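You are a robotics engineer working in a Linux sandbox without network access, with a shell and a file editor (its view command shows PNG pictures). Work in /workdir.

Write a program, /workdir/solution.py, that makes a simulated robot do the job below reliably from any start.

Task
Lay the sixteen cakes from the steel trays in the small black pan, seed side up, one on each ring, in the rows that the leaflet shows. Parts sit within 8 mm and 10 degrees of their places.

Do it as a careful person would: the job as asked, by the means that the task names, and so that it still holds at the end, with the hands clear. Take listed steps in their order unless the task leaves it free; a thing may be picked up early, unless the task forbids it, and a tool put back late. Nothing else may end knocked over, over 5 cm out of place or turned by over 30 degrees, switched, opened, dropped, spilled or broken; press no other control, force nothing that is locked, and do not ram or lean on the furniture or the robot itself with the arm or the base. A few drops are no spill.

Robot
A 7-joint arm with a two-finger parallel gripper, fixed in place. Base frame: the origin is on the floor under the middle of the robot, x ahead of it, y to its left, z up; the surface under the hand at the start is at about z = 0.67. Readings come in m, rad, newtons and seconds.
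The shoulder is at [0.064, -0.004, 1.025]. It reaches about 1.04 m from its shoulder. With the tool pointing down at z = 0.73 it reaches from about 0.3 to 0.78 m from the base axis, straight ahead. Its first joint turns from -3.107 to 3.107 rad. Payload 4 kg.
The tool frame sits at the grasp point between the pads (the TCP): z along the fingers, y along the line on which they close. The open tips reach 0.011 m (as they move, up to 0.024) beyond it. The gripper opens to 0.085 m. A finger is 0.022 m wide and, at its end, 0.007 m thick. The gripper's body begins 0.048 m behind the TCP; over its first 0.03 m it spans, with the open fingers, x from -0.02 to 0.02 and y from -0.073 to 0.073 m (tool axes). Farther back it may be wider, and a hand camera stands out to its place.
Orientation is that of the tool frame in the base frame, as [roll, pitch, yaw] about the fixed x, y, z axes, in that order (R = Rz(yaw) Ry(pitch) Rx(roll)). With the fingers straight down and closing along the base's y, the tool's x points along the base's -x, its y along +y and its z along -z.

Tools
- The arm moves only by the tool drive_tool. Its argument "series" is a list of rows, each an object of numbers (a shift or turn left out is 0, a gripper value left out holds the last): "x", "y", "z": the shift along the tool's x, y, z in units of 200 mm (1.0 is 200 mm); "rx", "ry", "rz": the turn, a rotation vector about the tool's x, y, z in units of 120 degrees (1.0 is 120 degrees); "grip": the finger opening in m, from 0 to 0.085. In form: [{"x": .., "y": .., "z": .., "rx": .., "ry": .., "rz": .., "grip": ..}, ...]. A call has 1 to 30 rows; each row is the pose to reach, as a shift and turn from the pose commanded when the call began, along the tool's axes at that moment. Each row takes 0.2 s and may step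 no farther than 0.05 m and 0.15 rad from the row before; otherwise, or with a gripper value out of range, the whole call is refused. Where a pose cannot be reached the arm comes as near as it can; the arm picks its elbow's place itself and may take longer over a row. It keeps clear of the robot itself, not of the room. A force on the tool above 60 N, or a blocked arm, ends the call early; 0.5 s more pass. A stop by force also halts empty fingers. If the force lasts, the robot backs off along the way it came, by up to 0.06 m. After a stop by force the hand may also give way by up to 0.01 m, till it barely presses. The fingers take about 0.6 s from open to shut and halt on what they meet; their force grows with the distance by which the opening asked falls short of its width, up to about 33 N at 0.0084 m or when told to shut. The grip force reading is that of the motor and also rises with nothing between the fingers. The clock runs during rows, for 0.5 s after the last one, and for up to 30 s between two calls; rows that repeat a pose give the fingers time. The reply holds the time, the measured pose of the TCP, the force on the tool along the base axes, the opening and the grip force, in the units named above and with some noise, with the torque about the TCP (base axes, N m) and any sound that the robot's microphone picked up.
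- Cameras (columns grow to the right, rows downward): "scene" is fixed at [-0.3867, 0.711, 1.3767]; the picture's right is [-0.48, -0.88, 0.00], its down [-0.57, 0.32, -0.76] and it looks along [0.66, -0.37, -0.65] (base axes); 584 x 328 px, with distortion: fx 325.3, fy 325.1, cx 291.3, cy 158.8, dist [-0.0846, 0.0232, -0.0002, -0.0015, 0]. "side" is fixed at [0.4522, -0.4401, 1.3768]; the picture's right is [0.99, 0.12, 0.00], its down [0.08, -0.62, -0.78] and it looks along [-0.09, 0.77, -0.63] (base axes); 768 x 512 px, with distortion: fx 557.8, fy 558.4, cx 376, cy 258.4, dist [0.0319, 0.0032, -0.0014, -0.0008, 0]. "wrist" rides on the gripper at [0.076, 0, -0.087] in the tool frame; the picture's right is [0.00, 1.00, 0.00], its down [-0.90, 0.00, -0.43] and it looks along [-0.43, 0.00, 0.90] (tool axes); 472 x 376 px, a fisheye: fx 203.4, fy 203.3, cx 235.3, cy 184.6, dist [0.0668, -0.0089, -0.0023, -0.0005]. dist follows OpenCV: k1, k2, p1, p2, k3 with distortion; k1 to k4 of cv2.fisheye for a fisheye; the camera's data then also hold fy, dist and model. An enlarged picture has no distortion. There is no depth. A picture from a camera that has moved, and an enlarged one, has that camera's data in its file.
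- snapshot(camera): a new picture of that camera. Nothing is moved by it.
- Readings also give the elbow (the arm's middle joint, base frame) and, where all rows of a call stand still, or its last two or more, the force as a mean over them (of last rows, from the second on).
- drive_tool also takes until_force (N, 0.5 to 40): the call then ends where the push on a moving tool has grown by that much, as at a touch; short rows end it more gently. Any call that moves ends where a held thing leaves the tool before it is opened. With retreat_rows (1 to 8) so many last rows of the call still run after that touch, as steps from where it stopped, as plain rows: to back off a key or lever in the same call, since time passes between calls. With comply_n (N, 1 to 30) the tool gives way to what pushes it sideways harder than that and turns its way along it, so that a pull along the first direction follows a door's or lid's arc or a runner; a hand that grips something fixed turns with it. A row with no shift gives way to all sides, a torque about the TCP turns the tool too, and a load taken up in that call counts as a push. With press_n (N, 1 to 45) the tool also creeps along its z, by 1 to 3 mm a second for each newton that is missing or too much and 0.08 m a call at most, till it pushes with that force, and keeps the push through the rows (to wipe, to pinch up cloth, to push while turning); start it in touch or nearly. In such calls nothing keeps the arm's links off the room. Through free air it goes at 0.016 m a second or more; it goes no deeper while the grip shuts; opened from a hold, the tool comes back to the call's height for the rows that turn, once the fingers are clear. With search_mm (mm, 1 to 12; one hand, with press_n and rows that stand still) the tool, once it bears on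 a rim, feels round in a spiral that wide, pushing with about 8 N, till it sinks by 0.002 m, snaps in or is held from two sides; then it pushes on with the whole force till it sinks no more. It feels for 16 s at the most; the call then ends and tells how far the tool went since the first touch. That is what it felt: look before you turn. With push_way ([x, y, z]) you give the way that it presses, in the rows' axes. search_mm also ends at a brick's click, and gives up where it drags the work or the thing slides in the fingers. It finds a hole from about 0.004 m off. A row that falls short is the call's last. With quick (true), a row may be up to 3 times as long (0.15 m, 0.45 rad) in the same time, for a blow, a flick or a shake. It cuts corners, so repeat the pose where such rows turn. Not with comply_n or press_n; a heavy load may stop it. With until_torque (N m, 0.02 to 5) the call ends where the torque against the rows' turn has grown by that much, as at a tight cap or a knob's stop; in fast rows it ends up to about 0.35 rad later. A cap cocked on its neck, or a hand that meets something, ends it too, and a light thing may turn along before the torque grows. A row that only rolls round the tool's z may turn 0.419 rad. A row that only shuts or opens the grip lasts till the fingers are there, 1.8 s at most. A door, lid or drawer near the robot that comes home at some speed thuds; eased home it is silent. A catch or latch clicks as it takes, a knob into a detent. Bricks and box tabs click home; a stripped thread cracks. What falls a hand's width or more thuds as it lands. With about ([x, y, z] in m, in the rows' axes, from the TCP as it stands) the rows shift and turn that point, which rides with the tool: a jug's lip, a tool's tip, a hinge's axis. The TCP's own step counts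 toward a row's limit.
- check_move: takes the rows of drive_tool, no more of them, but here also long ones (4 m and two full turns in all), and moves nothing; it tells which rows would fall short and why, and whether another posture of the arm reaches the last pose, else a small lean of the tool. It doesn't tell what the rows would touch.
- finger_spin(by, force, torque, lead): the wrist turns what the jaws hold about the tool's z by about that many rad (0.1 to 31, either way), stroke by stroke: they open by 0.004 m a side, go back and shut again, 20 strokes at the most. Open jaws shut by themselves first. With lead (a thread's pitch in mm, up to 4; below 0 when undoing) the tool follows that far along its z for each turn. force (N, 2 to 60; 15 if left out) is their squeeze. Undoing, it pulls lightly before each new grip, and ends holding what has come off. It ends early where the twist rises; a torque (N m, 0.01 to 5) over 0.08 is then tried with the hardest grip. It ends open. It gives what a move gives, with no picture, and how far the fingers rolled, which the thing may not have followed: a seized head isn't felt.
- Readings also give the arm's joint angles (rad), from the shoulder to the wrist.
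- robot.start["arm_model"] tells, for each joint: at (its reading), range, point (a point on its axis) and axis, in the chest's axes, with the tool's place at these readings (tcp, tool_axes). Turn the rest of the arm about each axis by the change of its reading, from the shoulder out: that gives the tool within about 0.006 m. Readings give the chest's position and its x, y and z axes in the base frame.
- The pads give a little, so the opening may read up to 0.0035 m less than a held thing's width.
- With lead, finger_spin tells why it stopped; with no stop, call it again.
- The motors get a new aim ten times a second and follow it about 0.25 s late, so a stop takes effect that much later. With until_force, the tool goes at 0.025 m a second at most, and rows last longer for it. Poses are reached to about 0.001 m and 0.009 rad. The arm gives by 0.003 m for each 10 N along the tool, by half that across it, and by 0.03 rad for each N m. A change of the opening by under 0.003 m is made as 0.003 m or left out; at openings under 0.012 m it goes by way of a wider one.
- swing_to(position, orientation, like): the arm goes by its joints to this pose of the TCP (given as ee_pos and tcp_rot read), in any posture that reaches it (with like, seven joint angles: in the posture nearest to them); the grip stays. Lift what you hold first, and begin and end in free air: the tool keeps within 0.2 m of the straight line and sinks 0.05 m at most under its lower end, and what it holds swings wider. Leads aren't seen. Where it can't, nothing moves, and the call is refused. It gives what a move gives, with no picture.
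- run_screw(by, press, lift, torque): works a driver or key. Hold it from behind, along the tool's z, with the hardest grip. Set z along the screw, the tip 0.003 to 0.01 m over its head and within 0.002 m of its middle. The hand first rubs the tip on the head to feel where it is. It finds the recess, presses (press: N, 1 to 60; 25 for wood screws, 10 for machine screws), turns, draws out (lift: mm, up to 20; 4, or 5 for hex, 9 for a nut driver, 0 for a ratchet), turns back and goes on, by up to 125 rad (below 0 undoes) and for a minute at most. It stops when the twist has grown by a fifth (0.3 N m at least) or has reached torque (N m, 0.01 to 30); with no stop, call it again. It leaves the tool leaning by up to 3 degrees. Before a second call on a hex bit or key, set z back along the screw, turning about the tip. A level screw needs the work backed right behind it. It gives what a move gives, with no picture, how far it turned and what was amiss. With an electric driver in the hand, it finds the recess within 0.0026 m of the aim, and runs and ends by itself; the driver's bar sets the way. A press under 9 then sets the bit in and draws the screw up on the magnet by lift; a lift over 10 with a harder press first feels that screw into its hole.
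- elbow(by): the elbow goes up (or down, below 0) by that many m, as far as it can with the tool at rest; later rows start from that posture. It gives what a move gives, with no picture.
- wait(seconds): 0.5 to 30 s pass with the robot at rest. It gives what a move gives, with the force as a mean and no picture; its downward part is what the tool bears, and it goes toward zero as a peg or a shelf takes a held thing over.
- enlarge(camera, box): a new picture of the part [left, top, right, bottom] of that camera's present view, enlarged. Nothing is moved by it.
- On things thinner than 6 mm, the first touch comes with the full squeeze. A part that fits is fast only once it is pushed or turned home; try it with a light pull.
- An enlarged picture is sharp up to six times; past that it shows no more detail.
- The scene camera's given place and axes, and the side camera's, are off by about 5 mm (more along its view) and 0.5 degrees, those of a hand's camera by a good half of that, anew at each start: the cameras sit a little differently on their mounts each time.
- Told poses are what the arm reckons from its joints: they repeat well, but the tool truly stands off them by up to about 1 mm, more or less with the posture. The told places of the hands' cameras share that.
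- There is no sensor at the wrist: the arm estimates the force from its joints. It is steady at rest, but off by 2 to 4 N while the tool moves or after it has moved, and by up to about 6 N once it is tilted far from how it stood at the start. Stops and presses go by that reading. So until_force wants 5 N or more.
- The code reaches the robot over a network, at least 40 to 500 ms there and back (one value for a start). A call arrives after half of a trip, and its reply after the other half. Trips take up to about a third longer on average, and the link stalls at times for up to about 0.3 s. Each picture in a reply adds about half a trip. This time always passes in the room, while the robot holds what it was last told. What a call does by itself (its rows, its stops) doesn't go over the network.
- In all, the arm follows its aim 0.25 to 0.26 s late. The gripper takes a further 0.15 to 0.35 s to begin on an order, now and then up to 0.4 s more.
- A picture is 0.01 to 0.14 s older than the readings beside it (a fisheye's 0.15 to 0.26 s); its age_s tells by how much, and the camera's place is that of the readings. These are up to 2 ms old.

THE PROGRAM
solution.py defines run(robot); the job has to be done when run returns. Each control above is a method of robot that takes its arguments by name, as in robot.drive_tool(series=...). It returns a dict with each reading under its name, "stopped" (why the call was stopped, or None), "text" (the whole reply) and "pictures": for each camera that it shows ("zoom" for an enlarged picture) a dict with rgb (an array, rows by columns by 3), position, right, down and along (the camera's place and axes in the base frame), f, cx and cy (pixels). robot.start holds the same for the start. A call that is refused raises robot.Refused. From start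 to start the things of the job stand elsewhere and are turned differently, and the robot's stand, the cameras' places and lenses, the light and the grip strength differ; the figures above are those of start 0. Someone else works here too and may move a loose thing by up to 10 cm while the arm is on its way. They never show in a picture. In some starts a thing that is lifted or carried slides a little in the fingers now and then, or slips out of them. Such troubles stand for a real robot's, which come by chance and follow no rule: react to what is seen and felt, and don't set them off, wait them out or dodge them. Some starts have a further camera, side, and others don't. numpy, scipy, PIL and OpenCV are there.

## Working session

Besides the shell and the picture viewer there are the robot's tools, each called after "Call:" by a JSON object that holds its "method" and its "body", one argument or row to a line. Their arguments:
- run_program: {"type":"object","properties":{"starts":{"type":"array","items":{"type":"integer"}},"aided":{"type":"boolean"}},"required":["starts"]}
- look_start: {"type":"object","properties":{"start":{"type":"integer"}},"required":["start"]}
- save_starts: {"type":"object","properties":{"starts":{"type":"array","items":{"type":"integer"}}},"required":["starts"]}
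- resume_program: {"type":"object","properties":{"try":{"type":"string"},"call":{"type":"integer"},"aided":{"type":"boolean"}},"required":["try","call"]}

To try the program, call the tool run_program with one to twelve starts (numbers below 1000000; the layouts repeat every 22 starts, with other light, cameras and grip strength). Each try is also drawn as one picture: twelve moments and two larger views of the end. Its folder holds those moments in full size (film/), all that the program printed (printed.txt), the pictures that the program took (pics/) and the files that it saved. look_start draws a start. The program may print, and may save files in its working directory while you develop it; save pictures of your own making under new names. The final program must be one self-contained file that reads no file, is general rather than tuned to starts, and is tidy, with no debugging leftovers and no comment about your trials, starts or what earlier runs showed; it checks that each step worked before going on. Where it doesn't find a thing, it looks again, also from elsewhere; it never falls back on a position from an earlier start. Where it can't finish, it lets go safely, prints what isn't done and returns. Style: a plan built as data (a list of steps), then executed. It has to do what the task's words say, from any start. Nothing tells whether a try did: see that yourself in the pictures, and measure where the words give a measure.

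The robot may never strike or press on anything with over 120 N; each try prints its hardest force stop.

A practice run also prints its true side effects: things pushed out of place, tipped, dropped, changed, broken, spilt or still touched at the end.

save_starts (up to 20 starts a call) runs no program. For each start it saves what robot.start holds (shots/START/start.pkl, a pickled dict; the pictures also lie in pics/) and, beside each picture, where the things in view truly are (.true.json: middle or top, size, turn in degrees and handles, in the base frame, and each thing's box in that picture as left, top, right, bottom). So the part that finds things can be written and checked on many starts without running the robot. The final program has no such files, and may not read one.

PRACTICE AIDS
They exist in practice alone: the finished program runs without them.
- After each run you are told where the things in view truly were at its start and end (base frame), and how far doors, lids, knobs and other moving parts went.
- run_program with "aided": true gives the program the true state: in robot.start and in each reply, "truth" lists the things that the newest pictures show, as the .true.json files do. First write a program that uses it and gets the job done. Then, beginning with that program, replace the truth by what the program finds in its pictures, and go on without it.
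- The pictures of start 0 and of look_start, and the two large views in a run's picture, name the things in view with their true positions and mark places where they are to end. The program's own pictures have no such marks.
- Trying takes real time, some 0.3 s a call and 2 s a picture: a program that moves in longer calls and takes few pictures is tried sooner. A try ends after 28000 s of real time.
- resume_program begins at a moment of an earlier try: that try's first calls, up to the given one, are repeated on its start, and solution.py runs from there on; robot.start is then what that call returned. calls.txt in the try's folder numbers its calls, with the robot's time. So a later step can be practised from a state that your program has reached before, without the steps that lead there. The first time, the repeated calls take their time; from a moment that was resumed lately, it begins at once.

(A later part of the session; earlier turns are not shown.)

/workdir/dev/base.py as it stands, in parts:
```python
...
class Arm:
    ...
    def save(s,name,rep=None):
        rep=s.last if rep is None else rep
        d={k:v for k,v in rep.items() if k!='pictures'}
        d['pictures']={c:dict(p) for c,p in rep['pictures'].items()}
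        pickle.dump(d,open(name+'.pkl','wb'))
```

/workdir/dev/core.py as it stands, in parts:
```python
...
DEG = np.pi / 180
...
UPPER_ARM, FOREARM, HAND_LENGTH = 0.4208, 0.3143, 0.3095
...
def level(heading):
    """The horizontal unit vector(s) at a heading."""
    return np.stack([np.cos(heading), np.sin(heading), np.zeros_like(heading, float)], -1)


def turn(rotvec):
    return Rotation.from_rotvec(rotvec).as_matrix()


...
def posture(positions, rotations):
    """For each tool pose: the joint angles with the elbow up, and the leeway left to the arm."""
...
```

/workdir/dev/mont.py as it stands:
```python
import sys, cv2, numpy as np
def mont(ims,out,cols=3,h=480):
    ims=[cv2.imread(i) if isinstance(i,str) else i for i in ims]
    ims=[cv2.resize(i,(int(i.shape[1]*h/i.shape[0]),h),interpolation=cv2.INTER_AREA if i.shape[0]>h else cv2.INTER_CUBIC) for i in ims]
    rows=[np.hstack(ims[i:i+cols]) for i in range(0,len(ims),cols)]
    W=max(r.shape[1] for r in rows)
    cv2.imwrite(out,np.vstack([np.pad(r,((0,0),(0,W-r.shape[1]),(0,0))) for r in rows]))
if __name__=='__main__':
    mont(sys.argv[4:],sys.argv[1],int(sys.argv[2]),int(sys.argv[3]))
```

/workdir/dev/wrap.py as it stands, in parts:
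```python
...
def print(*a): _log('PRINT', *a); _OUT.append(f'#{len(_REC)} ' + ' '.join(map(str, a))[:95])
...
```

Call:
{"method": "resume_program", "body": {
  "try": "025_start27183",
  "call": 15,
  "aided": true
}}

```text
start 27183: the program ran to its end; ended at 46 s after 13 calls; force stops 0; side effects: none; picture: runs/030_start27183/film.png
truly, at the start (base frame, m): red stamped cake middle [0.069, 0.599, 0.683], turned 0.0 degrees; red stamped cake middle [0.501, 0.122, 0.683], turned -155.0 degrees; red stamped cake middle [0.65, 0.169, 0.683], turned -75.0 degrees; red stamped cake middle [0.114, 0.752, 0.683], turned -11.0 degrees; black sesame cake middle [0.55, 0.171, 0.683], turned 160.0 degrees; black sesame cake middle [0.021, 0.553, 0.683], turned -36.0 degrees; black sesame cake middle [0.697, 0.218, 0.683], turned -132.0 degrees; black sesame cake middle [0.064, 0.704, 0.683], turned 155.0 degrees; golden sesame cake middle [-0.034, 0.61, 0.683], turned -137.0 degrees; golden sesame cake middle [0.606, 0.12, 0.683], turned -143.0 degrees; golden sesame cake middle [0.166, 0.696, 0.683], turned 11.0 degrees; golden sesame cake middle [0.641, 0.271, 0.683], turned 15.0 degrees; golden sesame cake middle [0.558, 0.068, 0.683], turned -47.0 degrees; golden sesame cake middle [0.015, 0.658, 0.683], turned 96.0 degrees; golden sesame cake middle [0.595, 0.221, 0.683], turned -142.0 degrees; golden sesame cake middle [0.118, 0.649, 0.683], turned 43.0 degrees
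truly, at the end (base frame, m): red stamped cake middle [0.069, 0.599, 0.683], turned 0.0 degrees; red stamped cake middle [0.501, 0.122, 0.683], turned -155.0 degrees; red stamped cake middle [0.65, 0.169, 0.683], turned -75.0 degrees; red stamped cake middle [0.114, 0.752, 0.683], turned -11.0 degrees; black sesame cake middle [0.55, 0.171, 0.683], turned 160.0 degrees; black sesame cake middle [0.021, 0.553, 0.683], turned -36.0 degrees; black sesame cake middle [0.697, 0.218, 0.683], turned -132.0 degrees; black sesame cake middle [0.064, 0.704, 0.683], turned 155.0 degrees; golden sesame cake middle [-0.034, 0.61, 0.683], turned -137.0 degrees; golden sesame cake middle [0.606, 0.12, 0.683], turned -143.0 degrees; golden sesame cake middle [0.166, 0.696, 0.683], turned 11.0 degrees; golden sesame cake middle [0.641, 0.271, 0.683], turned 15.0 degrees; golden sesame cake middle [0.558, 0.068, 0.683], turned -47.0 degrees; golden sesame cake middle [0.015, 0.658, 0.683], turned 96.0 degrees; golden sesame cake middle [0.595, 0.221, 0.683], turned -142.0 degrees; golden sesame cake middle [0.118, 0.649, 0.683], turned 43.0 degrees
1.55 [0.271 0.66  0.811] [1.674, 1.253, 0.433] [-0.6, -0.3, 0.4] [0.42, -0.16, 0.24] 
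1.7 [0.169 0.683 0.812] [1.826, 1.246, 0.419] [-0.3, -0.9, -0.1] [0.65, 0.02, 0.14] 
1.8 [0.102 0.692 0.812] [1.885, 1.244, 0.291] [-0.8, -0.8, 1.4] [0.55, 0.07, 0.18] 
1.88 [0.046 0.692 0.813] [1.892, 1.23, 0.049] [-0.6, -0.8, 1.2] [0.62, -0.01, 0.26] 
1.95 [-0.003  0.691  0.813] [1.89, 1.243, -0.197] [0.4, -0.7, 1.5] [0.42, 0.15, 0.06] 
2.02 [-0.051  0.684  0.813] [1.895, 1.267, -0.433] [-0.6, -0.7, 1.1] [0.44, -0.07, 0.15]
```

```bash
cd /workdir && cp dev/final_025.py solution.py && md5sum solution.py && d=$(ls -td runs/*27183 | head -1) && cp $d/gap.png v/gap2.png
```

```text
e18d12ed4186b885891748d2dbfe73e4  solution.py
```

View /workdir/v/gap2.png

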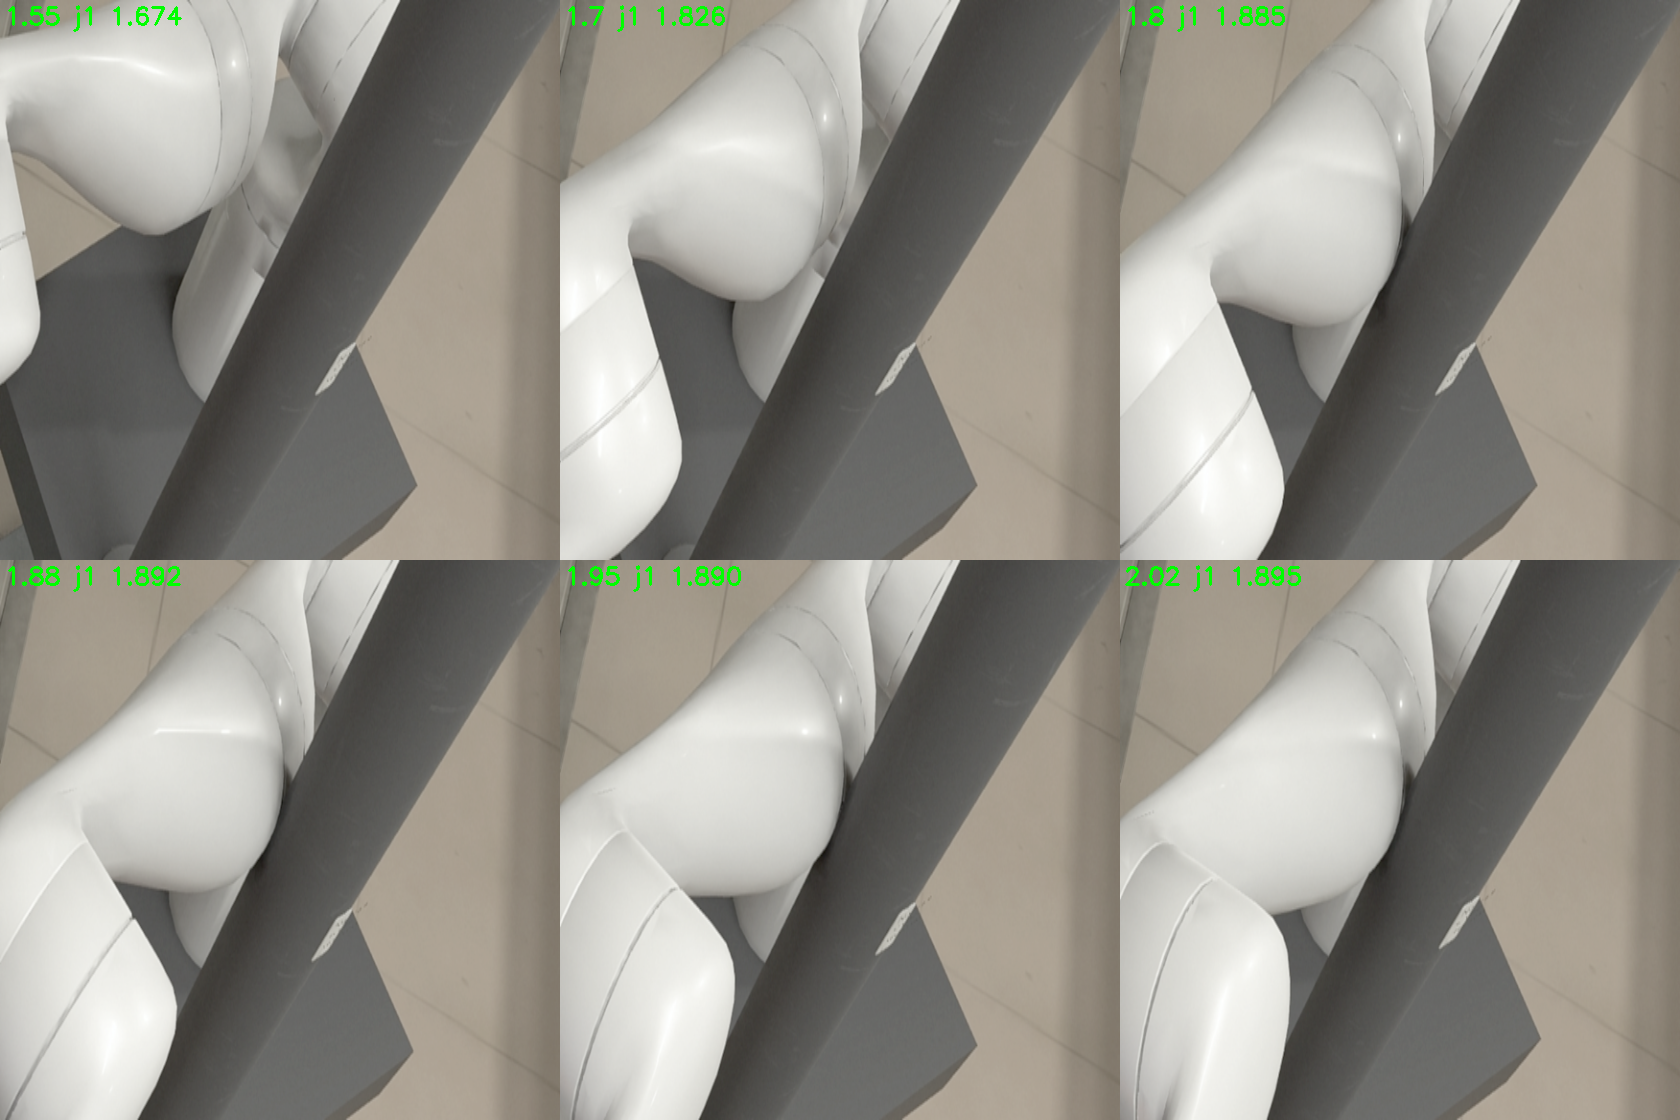

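```bash
cd /workdir && cat > dev/pole3.py <<'EOF'
from rp import *
import os
rows=[]
for i,dd in enumerate(sorted(glob.glob('/workdir/runs/02[03]_*'))):
    D=pickle.load(open(dd+'/rec.pkl','rb'))
    for n,c in enumerate(D['calls']):
        r=c.get('reply',{})
        if 'elbow' not in r: continue
        rows.append(np.r_[i,n+1,c['name']=='drive_tool',r['ee_pos'],r['tcp_rot'],r['elbow'],r['joint angles'],D['start']['joint angles']])
np.save('post.npy',np.array(rows))
EOF
cd dev && python3 pole3.py && cat > pole4.py <<'EOF'
from rp import *
import matplotlib; matplotlib.use('Agg'); import matplotlib.pyplot as plt
EOF
python3 pole4.py; cat > pole4.py <<'EOF'
from rp import *
A=np.load('post.npy'); A=A[A[:,2]==1]
p=A[:,3:6]; R=Rotation.from_euler('xyz',A[:,6:9]).as_matrix(); q=A[:,12:19]; qs=A[:,19:26]
J,lw=posture(p,R)
print(len(A)); print(np.unique(qs,axis=0))
def fit(F,y,m,name):
    F=np.array(F).T; x=least_squares(lambda x:F[m]@x-y[m],np.zeros(F.shape[1]),loss='soft_l1',f_scale=.05).x
    e=(y-F@x)[m]; print(name,x,'pct',np.percentile(e,[.5,5,25,50,75,95,99.5])); return F@x
m=J[:,0]>1.1
one=np.ones(len(A))
w=p-HAND_LENGTH*R[:,:,2]
side=np.sum(R[:,:,2]*level(J[:,0]+np.pi/2),1)
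for y,nm in ((q[:,2],'j3'),(q[:,0]-J[:,0],'dj1')):
    fit([one],y,m,nm)
    fit([one,side],y,m,nm)
    fit([one,J[:,4],J[:,6]],y,m,nm)
    fit([one,side,J[:,4],J[:,6],J[:,0]],y,m,nm)
EOF
python3 pole4.py
```

```text
6524
[[-1.326  0.646  0.246  1.398 -0.164  1.117 -1.546]
 [-0.38   0.597 -0.944  1.443  0.485  1.347  2.553]
 [-0.162  0.532 -0.756  1.609  0.389  1.157  2.457]
 [-0.129  0.599 -0.808  1.424  0.435  1.302  2.435]
 [ 0.     0.482 -0.62   1.696  0.312  1.065  2.424]
 [ 0.215  0.712 -0.515  1.19   0.339  1.321  2.436]
 [ 0.251  0.471 -0.436  1.71   0.229  1.011  2.375]
 [ 0.276  0.419 -0.412  1.834  0.204  0.93   2.363]
 [ 0.298  0.553 -0.438  1.398  0.237  1.241  2.386]
 [ 0.665  0.876  1.41   1.576 -0.871  1.443 -2.334]
 [ 0.675  0.881  1.401  1.583 -0.874  1.433 -2.344]
 [ 0.735  0.398 -0.122  1.613  0.051  1.131  2.272]
 [ 0.845  0.428 -0.012  1.478  0.007  1.236  2.283]
 [ 0.946  0.368 -0.017  1.881  0.007  0.89   2.175]
 [ 1.094  0.51  -0.03   1.37   0.016  1.262  2.016]
 [ 1.105  0.321 -0.003  1.583  0.     1.239  2.035]
 [ 1.124  0.461 -0.061  1.508  0.03   1.173  1.951]
 [ 1.206  0.354 -0.042  1.518  0.016  1.267  1.89 ]
 [ 1.319  0.421 -0.005  1.688  0.002  1.033  1.815]
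 [ 1.36   0.363 -0.105  1.515  0.04   1.265  1.674]
 [ 1.419  0.375 -0.01   1.564  0.005  1.204  1.71 ]
 [ 1.503  0.396 -0.091  1.531  0.037  1.216  1.541]]
j3 [-0.153] pct [-1.262 -0.564 -0.109  0.003  0.136  0.624  0.945]
j3 [-0.154 -0.424] pct [-0.938 -0.481 -0.145  0.005  0.111  0.468  0.868]
j3 [-0.167  0.291 -0.055] pct [-0.871 -0.514 -0.153  0.009  0.111  0.461  0.825]
j3 [ 0.156  0.943  1.127 -0.038 -0.236] pct [-0.934 -0.507 -0.131  0.001  0.093  0.44   0.844]
dj1 [-0.068] pct [-0.313 -0.186 -0.047 -0.003  0.056  0.26   0.549]
dj1 [-0.069 -0.17 ] pct [-0.285 -0.172 -0.054 -0.     0.061  0.218  0.46 ]
dj1 [-0.074  0.121 -0.03 ] pct [-0.283 -0.176 -0.048  0.001  0.05   0.215  0.376]
dj1 [ 0.028  0.641  0.668 -0.018 -0.076] pct [-0.302 -0.173 -0.049  0.003  0.046  0.215  0.35 ]Traceback (most recent call last):
  File "/workdir/dev/pole4.py", line 2, in <module>
    import matplotlib; matplotlib.use('Agg'); import matplotlib.pyplot as plt
    ^^^^^^^^^^^^^^^^^
ModuleNotFoundError: No module named 'matplotlib'
```

```bash
cd /workdir/dev && cat > pole5.py <<'EOF'
from rp import *
A=np.load('post.npy')
i=int(sys.argv[1]); B=A[A[:,0]==i]; B=B[(B[:,1]>=int(sys.argv[2]))&(B[:,1]<=int(sys.argv[3]))]
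p=B[:,3:6]; R=Rotation.from_euler('xyz',B[:,6:9]).as_matrix(); q=B[:,12:19]; J,_=posture(p,R)
np.set_printoptions(precision=2,formatter={'float':lambda x:'%5.2f'%x})
last=None
for b,j,qq in zip(B,J,q):
    if last is None or np.abs(qq-last).max()>.04 or not b[2]: print(int(b[1]),'d' if b[2] else 'E','%.2f'%j[0],qq)
    last=qq
EOF
python3 pole5.py 10 1 70; python3 pole5.py 10 200 300
```

```text
1 d 0.43 [-0.03  0.38 -0.67  1.46  0.24  1.38  2.50]
2 E 0.43 [ 0.32  0.03 -0.11  1.78  0.01  0.99  0.00]
4 d 1.08 [ 0.95  0.33 -0.17  1.72  0.36  0.61 -0.56]
6 d 1.04 [ 0.84  0.21 -0.22  2.23  0.26  0.46 -0.48]
8 d 0.91 [ 0.52  0.61 -0.56  1.89  0.45  0.77  0.76]
10 d 0.97 [ 0.87  0.63 -0.13  2.02  0.16  0.50 -0.34]
12 d 1.00 [ 1.16  0.54  0.24  1.89 -0.18  0.73 -1.34]
14 d 1.63 [ 1.93  0.82  0.44  1.97  0.46  0.64 -2.25]
16 d 1.03 [ 0.48  0.24 -0.65  2.14  0.34  0.66 -0.57]
22 E 1.03 [ 0.48  0.25 -0.65  2.14  0.34  0.66 -0.57]
23 d 1.79 [ 1.53  0.66 -0.44  1.50  0.71  0.98 -1.47]
27 d -0.03 [-0.58  0.52 -0.77  1.89  0.22  0.60  0.55]
31 E -0.03 [-0.35  0.43 -0.43  1.90 -0.12  0.59  0.85]
32 d 1.53 [ 1.43  0.92 -0.17  1.50  0.20  0.74 -0.20]
34 d 1.53 [ 1.44  1.00 -0.15  1.50  0.21  0.66 -0.20]
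37 d 1.53 [ 1.43  0.92 -0.17  1.49  0.20  0.75 -0.20]
38 d 1.00 [ 0.90  0.90 -0.17  1.54  0.21  0.73  0.14]
40 d 1.01 [ 0.92  0.98 -0.15  1.54  0.23  0.64  0.12]
42 d 1.01 [ 0.92  0.90 -0.15  1.54  0.19  0.72  0.15]
44 d 1.46 [ 1.39  1.15 -0.17  0.95  0.17  1.24 -0.06]
46 d 1.46 [ 1.39  1.21 -0.17  0.95  0.18  1.17 -0.07]
49 d 1.46 [ 1.39  1.14 -0.18  0.94  0.17  1.24 -0.06]
50 d 1.08 [ 1.00  0.79 -0.12  1.80  0.14  0.73 -0.07]
52 d 1.08 [ 1.01  0.90 -0.10  1.80  0.15  0.62 -0.08]
54 d 1.08 [ 1.00  0.81 -0.12  1.80  0.14  0.72 -0.07]
56 d 0.24 [ 0.28  0.87  0.07  1.61 -0.10  0.84 -0.07]
58 d 0.24 [ 0.28  0.95  0.06  1.61 -0.11  0.75 -0.07]
61 d 0.24 [ 0.29  0.86  0.09  1.61 -0.12  0.85 -0.06]
62 d 0.84 [ 0.80  0.86 -0.06  1.63  0.04  0.83 -0.09]
64 d 0.84 [ 0.81  0.95 -0.05  1.63  0.05  0.74 -0.10]
66 d 0.84 [ 0.81  0.86 -0.06  1.63  0.05  0.82 -0.10]
68 d 0.17 [ 0.21  0.79  0.06  1.84 -0.09  0.68 -0.00]
70 d 0.18 [ 0.21  0.89  0.05  1.84 -0.09  0.59  0.00]
200 d 1.15 [ 0.76  1.31 -0.91  1.19  0.28  1.07 -1.43]
201 E 1.15 [ 1.08  1.11 -0.14  1.21 -0.55  1.14 -0.90]
202 d 1.93 [ 1.89  1.19 -0.07  1.29  1.01  1.25 -2.48]
204 d 1.93 [ 1.88  1.29 -0.09  1.25  1.04  1.23 -2.53]
206 d 1.93 [ 1.88  1.20 -0.09  1.28  1.02  1.26 -2.49]
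208 d -0.10 [-0.71  1.72 -1.44  1.52  0.97  0.79  1.00]
210 d -0.09 [-0.70  1.79 -1.40  1.47  0.99  0.76  1.07]
215 d -0.09 [-0.70  1.70 -1.42  1.51  0.95  0.77  1.02]
216 E -0.09 [-0.18  1.12 -0.15  1.54 -1.10  0.89  2.49]
217 d 0.67 [ 1.06  1.19  0.79  1.34 -0.13  1.07  1.25]
219 d 0.67 [ 1.04  1.26  0.75  1.32 -0.14  1.02  1.21]
221 d 0.67 [ 1.06  1.17  0.79  1.34 -0.12  1.08  1.25]
223 E 0.67 [ 0.81  1.05  0.27  1.33  0.40  1.13  0.87]
224 d -0.08 [ 0.08  0.95  0.27  1.61 -1.03  1.09 -0.62]
226 d -0.08 [ 0.06  1.06  0.24  1.62 -1.14  1.00 -0.52]
229 d -0.08 [ 0.07  0.96  0.26  1.65 -1.08  1.05 -0.60]
230 d 0.66 [ 1.07  1.47  1.06  1.10 -0.27  1.31 -1.88]
232 d 0.66 [ 1.05  1.55  1.03  1.05 -0.29  1.29 -1.94]
234 d 0.66 [ 1.06  1.47  1.05  1.09 -0.26  1.32 -1.89]
236 E 0.66 [ 0.78  1.28  0.28  1.07  0.50  1.37 -2.36]
237 d 1.27 [ 1.00  1.37 -0.83  0.89  0.23  1.14 -1.49]
240 E 1.27 [ 1.17  1.25 -0.28  0.90 -0.36  1.16 -1.20]
241 d 1.08 [ 1.00  0.34 -0.10  1.71  0.32  0.61 -0.52]
243 d 1.02 [ 0.85  0.20 -0.19  2.15  0.13  0.63 -0.35]
249 d 1.82 [ 1.70  0.56 -0.17  1.64  0.54  0.85 -1.38]
253 d -0.05 [-0.18  0.32 -0.17  2.04 -0.35  0.55  1.01]
257 d 1.49 [ 1.44  0.96 -0.08  1.38  0.10  0.81  0.27]
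259 d 1.49 [ 1.45  1.03 -0.06  1.39  0.08  0.72  0.28]
262 d 1.49 [ 1.45  0.95 -0.07  1.39  0.08  0.81  0.29]
263 d 1.03 [ 1.09  0.79  0.09  1.80 -0.12  0.56  0.03]
265 d 1.03 [ 1.08  0.89  0.07  1.79 -0.12  0.46  0.03]
267 d 1.03 [ 1.10  0.80  0.10  1.79 -0.14  0.56  0.05]
269 d 0.25 [ 0.37  1.00  0.25  1.29 -0.23  1.05  0.18]
271 d 0.25 [ 0.37  1.08  0.24  1.29 -0.25  0.98  0.18]
274 d 0.25 [ 0.37  1.00  0.24  1.29 -0.23  1.06  0.17]
275 d 0.66 [ 0.75  0.77  0.13  1.87 -0.11  0.67  0.23]
277 d 0.66 [ 0.73  0.88  0.11  1.87 -0.12  0.57  0.24]
279 d 0.66 [ 0.74  0.78  0.12  1.87 -0.11  0.67  0.23]
281 d 1.34 [ 1.34  1.22  0.01  0.93 -0.55  1.35 -0.85]
283 d 1.34 [ 1.35  1.30  0.03  0.91 -0.58  1.31 -0.81]
286 d 1.34 [ 1.35  1.22  0.03  0.93 -0.56  1.36 -0.85]
287 d 1.95 [ 1.89  1.25 -0.11  1.16  0.99  1.40 -2.48]
289 d 1.95 [ 1.88  1.34 -0.14  1.11  1.03  1.39 -2.52]
291 d 1.95 [ 1.88  1.22 -0.14  1.17  1.01  1.42 -2.48]
293 d 1.15 [ 0.77  1.33 -0.97  1.14  0.33  1.16 -1.42]
295 d 1.16 [ 0.79  1.43 -0.95  1.11  0.38  1.11 -1.39]
298 d 1.16 [ 0.78  1.35 -0.96  1.13  0.34  1.15 -1.42]
299 E 1.16 [ 1.03  1.15 -0.28  1.15 -0.38  1.16 -0.97]
300 d 1.93 [ 1.89  1.19 -0.07  1.30  1.01  1.24 -2.49]
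```

```bash
cd /workdir/dev && cat > pole6.py <<'EOF'
from rp import *
A=np.load('post.npy'); A=A[A[:,2]==1]
p=A[:,3:6]; R=Rotation.from_euler('xyz',A[:,6:9]).as_matrix(); q=A[:,12:19]
J,lw=posture(p,R)
def room(j):
    d=np.maximum(j[:,1],.45); return (np.interp(d,(.45,.8),(1.66,1.88))-j[:,0])*UPPER_ARM*np.sin(d)
side=np.sum(R[:,:,2]*level(J[:,0]+np.pi/2),1)
nom,act=room(J),room(q); d=nom-act
hi=p[:,2]>.8
for nm,m in (('high',hi),('low straight',~hi&(abs(side)<.15)),('low fingers left',~hi&(side>=.15)),('low fingers right',~hi&(side<=-.15))):
    for lo,up in ((-1,.03),(.03,.08),(.08,.13),(.13,.2),(.2,.35)):
        k=m&(nom>lo)&(nom<=up)
        if k.any(): print(nm,lo,up,k.sum(),'drift',np.percentile(d[k],[0,5,50,95,100]),'at limit',(act[k]<.012).sum())
print('min droop',q[:,1].min())
EOF
python3 pole6.py; cat ed.py; cat wrap.py; ls t1[0-9].py x*.py | xargs grep -l plan_move
```

```text
high -1 0.03 51 drift [-0.089 -0.075 -0.01   0.031  0.035] at limit 21
high 0.03 0.08 36 drift [-0.064 -0.061 -0.006  0.052  0.055] at limit 8
high 0.08 0.13 75 drift [-0.101 -0.078  0.002  0.09   0.116] at limit 5
high 0.13 0.2 98 drift [-0.335 -0.135 -0.015  0.095  0.116] at limit 0
high 0.2 0.35 124 drift [-0.3   -0.193 -0.038  0.11   0.127] at limit 0
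low straight 0.03 0.08 13 drift [-0.035 -0.035 -0.029 -0.     0.001] at limit 0
low straight 0.08 0.13 200 drift [-0.068 -0.046 -0.025  0.047  0.05 ] at limit 0
low straight 0.13 0.2 510 drift [-0.15  -0.079 -0.028  0.017  0.062] at limit 0
low straight 0.2 0.35 990 drift [-0.247 -0.082 -0.023  0.019  0.091] at limit 0
low fingers left 0.13 0.2 15 drift [-0.153 -0.149 -0.035 -0.034 -0.033] at limit 0
low fingers left 0.2 0.35 385 drift [-0.303 -0.201 -0.07   0.035  0.114] at limit 0
low fingers right -1 0.03 138 drift [-0.052 -0.048 -0.016  0.025  0.029] at limit 137
low fingers right 0.03 0.08 84 drift [-0.089 -0.072  0.048  0.073  0.085] at limit 71
low fingers right 0.08 0.13 50 drift [-0.066  0.077  0.097  0.126  0.133] at limit 35
low fingers right 0.13 0.2 119 drift [-0.091 -0.089 -0.04   0.139  0.176] at limit 5
low fingers right 0.2 0.35 71 drift [-0.12  -0.116 -0.076  0.11   0.171] at limit 0
min droop 0.169
def sub(f,*pairs):
    p=f'/workdir/src/{f}.py'; s=open(p).read()
    for a,b in zip(pairs[::2],pairs[1::2]):
        if isinstance(a,tuple):
            i=s.index(a[0]); j=s.index(a[1],i) if a[1] else len(s); s=s[:i]+b+s[j:]
        else:
            assert s.count(a)==1,(f,s.count(a),a); s=s.replace(a,b)
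    open(p,'w').write(s)


# ======== development recorder
import pickle as _pk, sys as _sys, time as _time, traceback as _tb, builtins as _bi
_run = run
_LOG = []; _REC = []
def _log(*a): _LOG.append(' '.join(str(x) for x in a))
def print(*a): _log('PRINT', *a); _OUT.append(f'#{len(_REC)} ' + ' '.join(map(str, a))[:95])
_OUT = []; _CAP = 800; _DEPTH = []
class _Rec:
    def __init__(s, r): s._r = r; s.start = r.start; s.Refused = r.Refused
    def __getattr__(s, n):
        f = getattr(s._r, n)
        def g(**k):
            if len(_REC) > _CAP: raise RuntimeError('cap')
            try: rep = f(**k)
            except s.Refused as e:
                _REC.append(dict(name=n, args=k, refused=str(e))); _log('#%d' % len(_REC), n, 'REFUSED', e); raise
            d = {a: b for a, b in rep.items() if a != 'pictures'}; d['pictures'] = {c: dict(p) for c, p in (rep.get('pictures') or {}).items()}
            _REC.append(dict(name=n, args=k, reply=d))
            if 'ee_pos' in rep: _log('#%d' % len(_REC), n, len(k.get('series', ())), 't', rep['clock'], rep['ee_pos'], 'F', rep['ft_force'], 'o', rep['opening'], 'gf', rep['grasp_force'], 'q', np.round(rep['joint angles'], 2).tolist(), rep['stopped'] or '', rep.get('sound', ''))
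            else: _log('#%d' % len(_REC), n)
            return rep
        return g
def _spy(name, show):
    f = globals()[name]
    def g(*a, **k):
        t = _time.process_time(); _DEPTH.append(name)
        try: r = f(*a, **k)
        finally: _DEPTH.pop()
        if not _DEPTH: _log('   ', name, show(r, *a), '%.1fs' % (_time.process_time() - t))
        return r
    globals()[name] = g
_mm = lambda v: np.round(np.asarray(v) * 1e3, 1).tolist()
_spy('fit_resting', lambda r, v, near, *a: (_mm(r[0]), 'moved', _mm(r[0] - near), np.round(r[1], 2).tolist(), 'match %.2f' % r[2]))
_spy('fit_held', lambda r, v, c, R, o: (_mm((r[0].centre - c.centre) @ R), '%.1f deg' % (angle_between(r[0].axis, c.axis) / DEG), '%.2f' % r[1]))
_spy('fit_pan', lambda r, v, p: r and (_mm(r.centre), 'moved', _mm(r.centre - p.centre), '%.2f' % (r.yaw / DEG)))
_spy('seek_pan', lambda r, *a: (_mm(r[0].centre), '%.1f' % (r[0].yaw / DEG), '%.2f' % r[1]))
_spy('seek_tray', lambda r, *a: r and (_mm(r.centre), '%.1f' % (r.yaw / DEG)))
_spy('fit_tray', lambda r, v, t: (_mm(r.centre), '%.1f' % (r.yaw / DEG), _mm(r.centre - t.centre)))
_spy('read_rows', lambda r, *a: r and (_mm(r[0].centre), '%.1f' % (r[0].yaw / DEG), r[1]))
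_spy('fit_mount', lambda r, *a: r is not None and (_mm(r[:3]), np.round(r[3:] / DEG, 2).tolist()))
_spy('face_marks', lambda r, v, c, a: r and (np.round(r, 4).tolist(), 'px %.2f' % (v.pixel_size(c) * 1e3)))
_spy('cakes_near', lambda r, *a: [(_mm(c.centre), np.round(c.axis, 2).tolist()) for c in r])
_spy('plan_move', lambda r, *a: r and [('%.1f' % h.cost, _mm(h.centre), 'tilt %.0f' % (np.arcsin(h.rotation[2, 0]) / DEG), 'rel %.0f' % (wrap(np.arctan2(h.rotation[1, 0], h.rotation[0, 0]) - azimuth(h.centre)) / DEG), h.opening) for h in r])
_spy('plan_slide', lambda r, k, c: (_mm(c.centre), r and ('%.1f' % r[0].cost, _mm(r[0].offset), 'tilt %.0f' % (np.arcsin(r[0].rotation[2, 0]) / DEG), _mm(r[1]))))
_spy('make_plan', lambda r, k: (len(k.cakes), [(s.action, s.cake.face, s.ring) for s in r]))
_spy('resting_cakes', lambda r, *a: ' '.join('%d,%d:%.2f' % (*(c.centre[:2] * 1e3), m) for c, m in r.items() if m > .27))
def run(robot):
    _LOG.clear(); _REC.clear(); _OUT.clear(); t = _time.process_time()
    try: _run(_Rec(robot))
    except Exception: _log(_tb.format_exc()); _OUT.append(_tb.format_exc()[-300:])
    st = {a: b for a, b in robot.start.items() if a != 'pictures'}
    _pk.dump(dict(start=st, calls=_REC), open('rec.pkl', 'wb'))
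    open('log.txt', 'w').write('\n'.join(_LOG) + '\n')
    _bi.print('\n'.join(_OUT)[-1200:], '| calls', len(_REC), 'cpu %.0f' % (_time.process_time() - t))
t17.py
```

```bash
cd /workdir/dev && cat t17.py; echo ------; cat t18.py | head -60; nproc
```

```text
"""fuzz: fake robot that follows rows ideally and returns wrong / blank pictures"""
from rp import *
import traceback, warnings

r=Run('020_start102'); k=kitchen_of(r)
def tr(name,f):
    try: print(name,'->',str(f())[:70].replace('\n',' '))
    except (Trouble,NoWay) as t: print(name,'Trouble',t)
    except Exception: print(name,'CRASH',traceback.format_exc().splitlines()[-3:])
rnd=np.random.default_rng(0)
for kind in ('black','white','noise','yellow'):
    def V(n):
        p=dict(list(r.calls[n]['reply']['pictures'].values())[0]); s=p['rgb'].shape
        p['rgb']={'black':np.zeros(s),'white':np.full(s,255),'noise':rnd.integers(0,255,s),'yellow':np.ones(s)*(220,200,110)}[kind].astype(np.uint8); return View(p,r.mount,r.cast)
    W=[V(n) for n in r.pics[:12]]; c=k.rings[5]
    for name,f in dict(seek=lambda:seek_pan(W[:1],W[0].origin,.5)[1],rows=lambda:read_rows(W[1],k.pan),mount=lambda:fit_mount(W[2:7],k.pan),pan=lambda:fit_pan(W[7:8],k.pan),tray=lambda:seek_tray(W[7],k.pan,1),ft=lambda:fit_tray(W[8:10],k.trays[1]) and 1,rest=lambda:len(resting_cakes(W[7:9],[UP])),near=lambda:cakes_near(W[8:10],c,[]),fr=lambda:fit_resting(W[7:8],c)[2].round(2),face=lambda:read_best_face(W[7:],Cake(c,UP))).items():
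        if kind=='black' or name in('pan','mount','near','rest','rows'): tr(kind+' '+name,f)
k.cakes=[Cake(s,UP) for s in k.free_spots(CAKE_HALF)]
tr('edge',lambda:plan_move(k,k.rings[0],UP,edge_goals(k,k.rings[0]),SLANTED_GRIPS)); tr('flat',lambda:plan_move(k,k.rings[0],UP,flat_goals(k,k.rings[0]),GRIPS))
k.cakes=[]; tr('plan',lambda:(make_plan(k),k.unfilled_rings()))
------
from rp import *
import os
D={}
for d in sorted(glob.glob('/workdir/runs/02[03]*')+glob.glob('/workdir/runs/01[789]*')):
    C=pickle.load(open(d+'/rec.pkl','rb'))['calls']; L=D[os.path.basename(d)]=[]
    g=lambda c:c['args']['series'][-1].get('grip') if c['name']=='drive_tool' else None
    for n,c in enumerate(C[:-3]):
        if g(c) and .049<g(c)<.0525:
            seq=[c]
            for e in C[n+1:]:
                if g(e): break
                if 'opening' in e.get('reply',{}): seq.append(e)
            L.append((n+1,g(c)*1e3,[(e['reply']['opening']*1e3,e['reply']['grasp_force'],bool(e['reply']['stopped'])) for e in seq]))
pickle.dump(D,open('grips.pkl','wb'))
2
```

```bash
cd /workdir/dev && cat > ikm.py <<'EOF'
"""offline model of the controller's elbow choice"""
import numpy as np
from scipy.spatial.transform import Rotation
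AT=np.array([1.12312,0.46129,-0.06126,1.50796,0.02967,1.17356,1.95145])
PT=np.array([[0.06,0.0,-0.1284],[0.0648,-0.0023,0.0],[0.1111,0.0793,0.1884],[0.1458,0.1662,0.3769],[0.2114,0.347,0.2964],[0.2476,0.4377,0.2554],[0.2474,0.4377,0.0879]])+[0,0,1.0248]
AX=np.array([[0.0,0.0,1.0],[-0.9015,0.4329,0.0],[-0.1927,-0.4013,-0.8955],[-0.9235,0.3827,0.0272],[-0.3432,-0.8557,0.3873],[-0.9282,0.3722,-0.0001],[0.0001,0.0005,1.0]]); AX/=np.linalg.norm(AX,axis=1)[:,None]
TCP=np.array([0.2474,0.4376,-0.0541+1.0248]); TR=np.diag([-1.,1,-1])
K=[np.array([[0,-a[2],a[1]],[a[2],0,-a[0]],[-a[1],a[0],0]]) for a in AX]; K2=[k@k for k in K]; I=np.eye(3)
def fk(q):
    R=I; t=np.zeros(3); ax=[]; pt=[]
    for i in range(7):
        ax.append(R@AX[i]); pt.append(R@PT[i]+t); d=q[i]-AT[i]
        r=I+np.sin(d)*K[i]+(1-np.cos(d))*K2[i]; t=t+R@(PT[i]-r@PT[i]); R=R@r
    p=R@TCP+t; ax=np.array(ax); return p,R@TR,np.vstack([np.cross(ax,p-np.array(pt)).T,ax.T])
def step(q,p,R,w,pull):
    for it in range(2):
        p0,R0,J=fk(q); E=R@R0.T; e=np.r_[p-p0,.5*np.array([E[2,1]-E[1,2],E[0,2]-E[2,0],E[1,0]-E[0,1]])]
        g=np.zeros(7)
        if it==0: g[2]=-pull*q[2]
        JW=J*w; q=q+g+JW.T@np.linalg.solve(JW@J.T+1e-6*np.eye(6),e-J@g)
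    return q
EOF
cat > pole7.py <<'EOF'
from rp import *
from ikm import *
from multiprocessing import Pool
moves=[]
for dd in sorted(glob.glob('/workdir/runs/02[03]_*'))[::2]:
    D=pickle.load(open(dd+'/rec.pkl','rb')); last=D['start']
    for c in D['calls']:
        r=c.get('reply',{})
        if 'elbow' not in r: continue
        if c['name']=='drive_tool' and not r['stopped'] and np.abs(np.subtract(r['joint angles'],last['joint angles'])).max()>.3:
            moves.append((np.array(last['joint angles']),np.array([[s[k] for k in('x','y','z','rx','ry','rz')] for s in c['args']['series']]),np.array(r['joint angles'])))
        last=r
moves=moves[::2]; print(len(moves))
def one(a):
    k,x=a; q,rows,q1=moves[k]; p,R,_=fk(q); w=np.exp(np.r_[0,x[:6]])
    for r in rows: q=step(q,p+R@r[:3]*.2,R@turn(r[3:]*120*DEG),w,x[6])
    return q[2]-q1[2]
with Pool() as P:
    f=lambda x:np.array(P.map(one,[(k,x) for k in range(len(moves))]))
    print('none',np.percentile([abs(m[0][2]-m[2][2]) for m in moves],[50,90,99]))
    print('minnorm',np.percentile(abs(f(np.zeros(7))),[50,90,99]))
    s=least_squares(f,np.zeros(7),loss='soft_l1',f_scale=.05,max_nfev=12,x_scale=[1]*6+[.01]); print(np.exp(s.x[:6]),s.x[6],np.percentile(abs(s.fun),[50,90,99]))
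EOF
time OMP_NUM_THREADS=1 python3 pole7.py
```

```text
410
none [0.211 0.888 1.398]
minnorm [0.009 0.053 0.863]
[0.846 0.99  1.467 0.977 0.896 0.972] 0.002340115573837374 [0.009 0.049 0.859]
real	0m31.313s
user	1m0.530s
sys	0m0.425s
```

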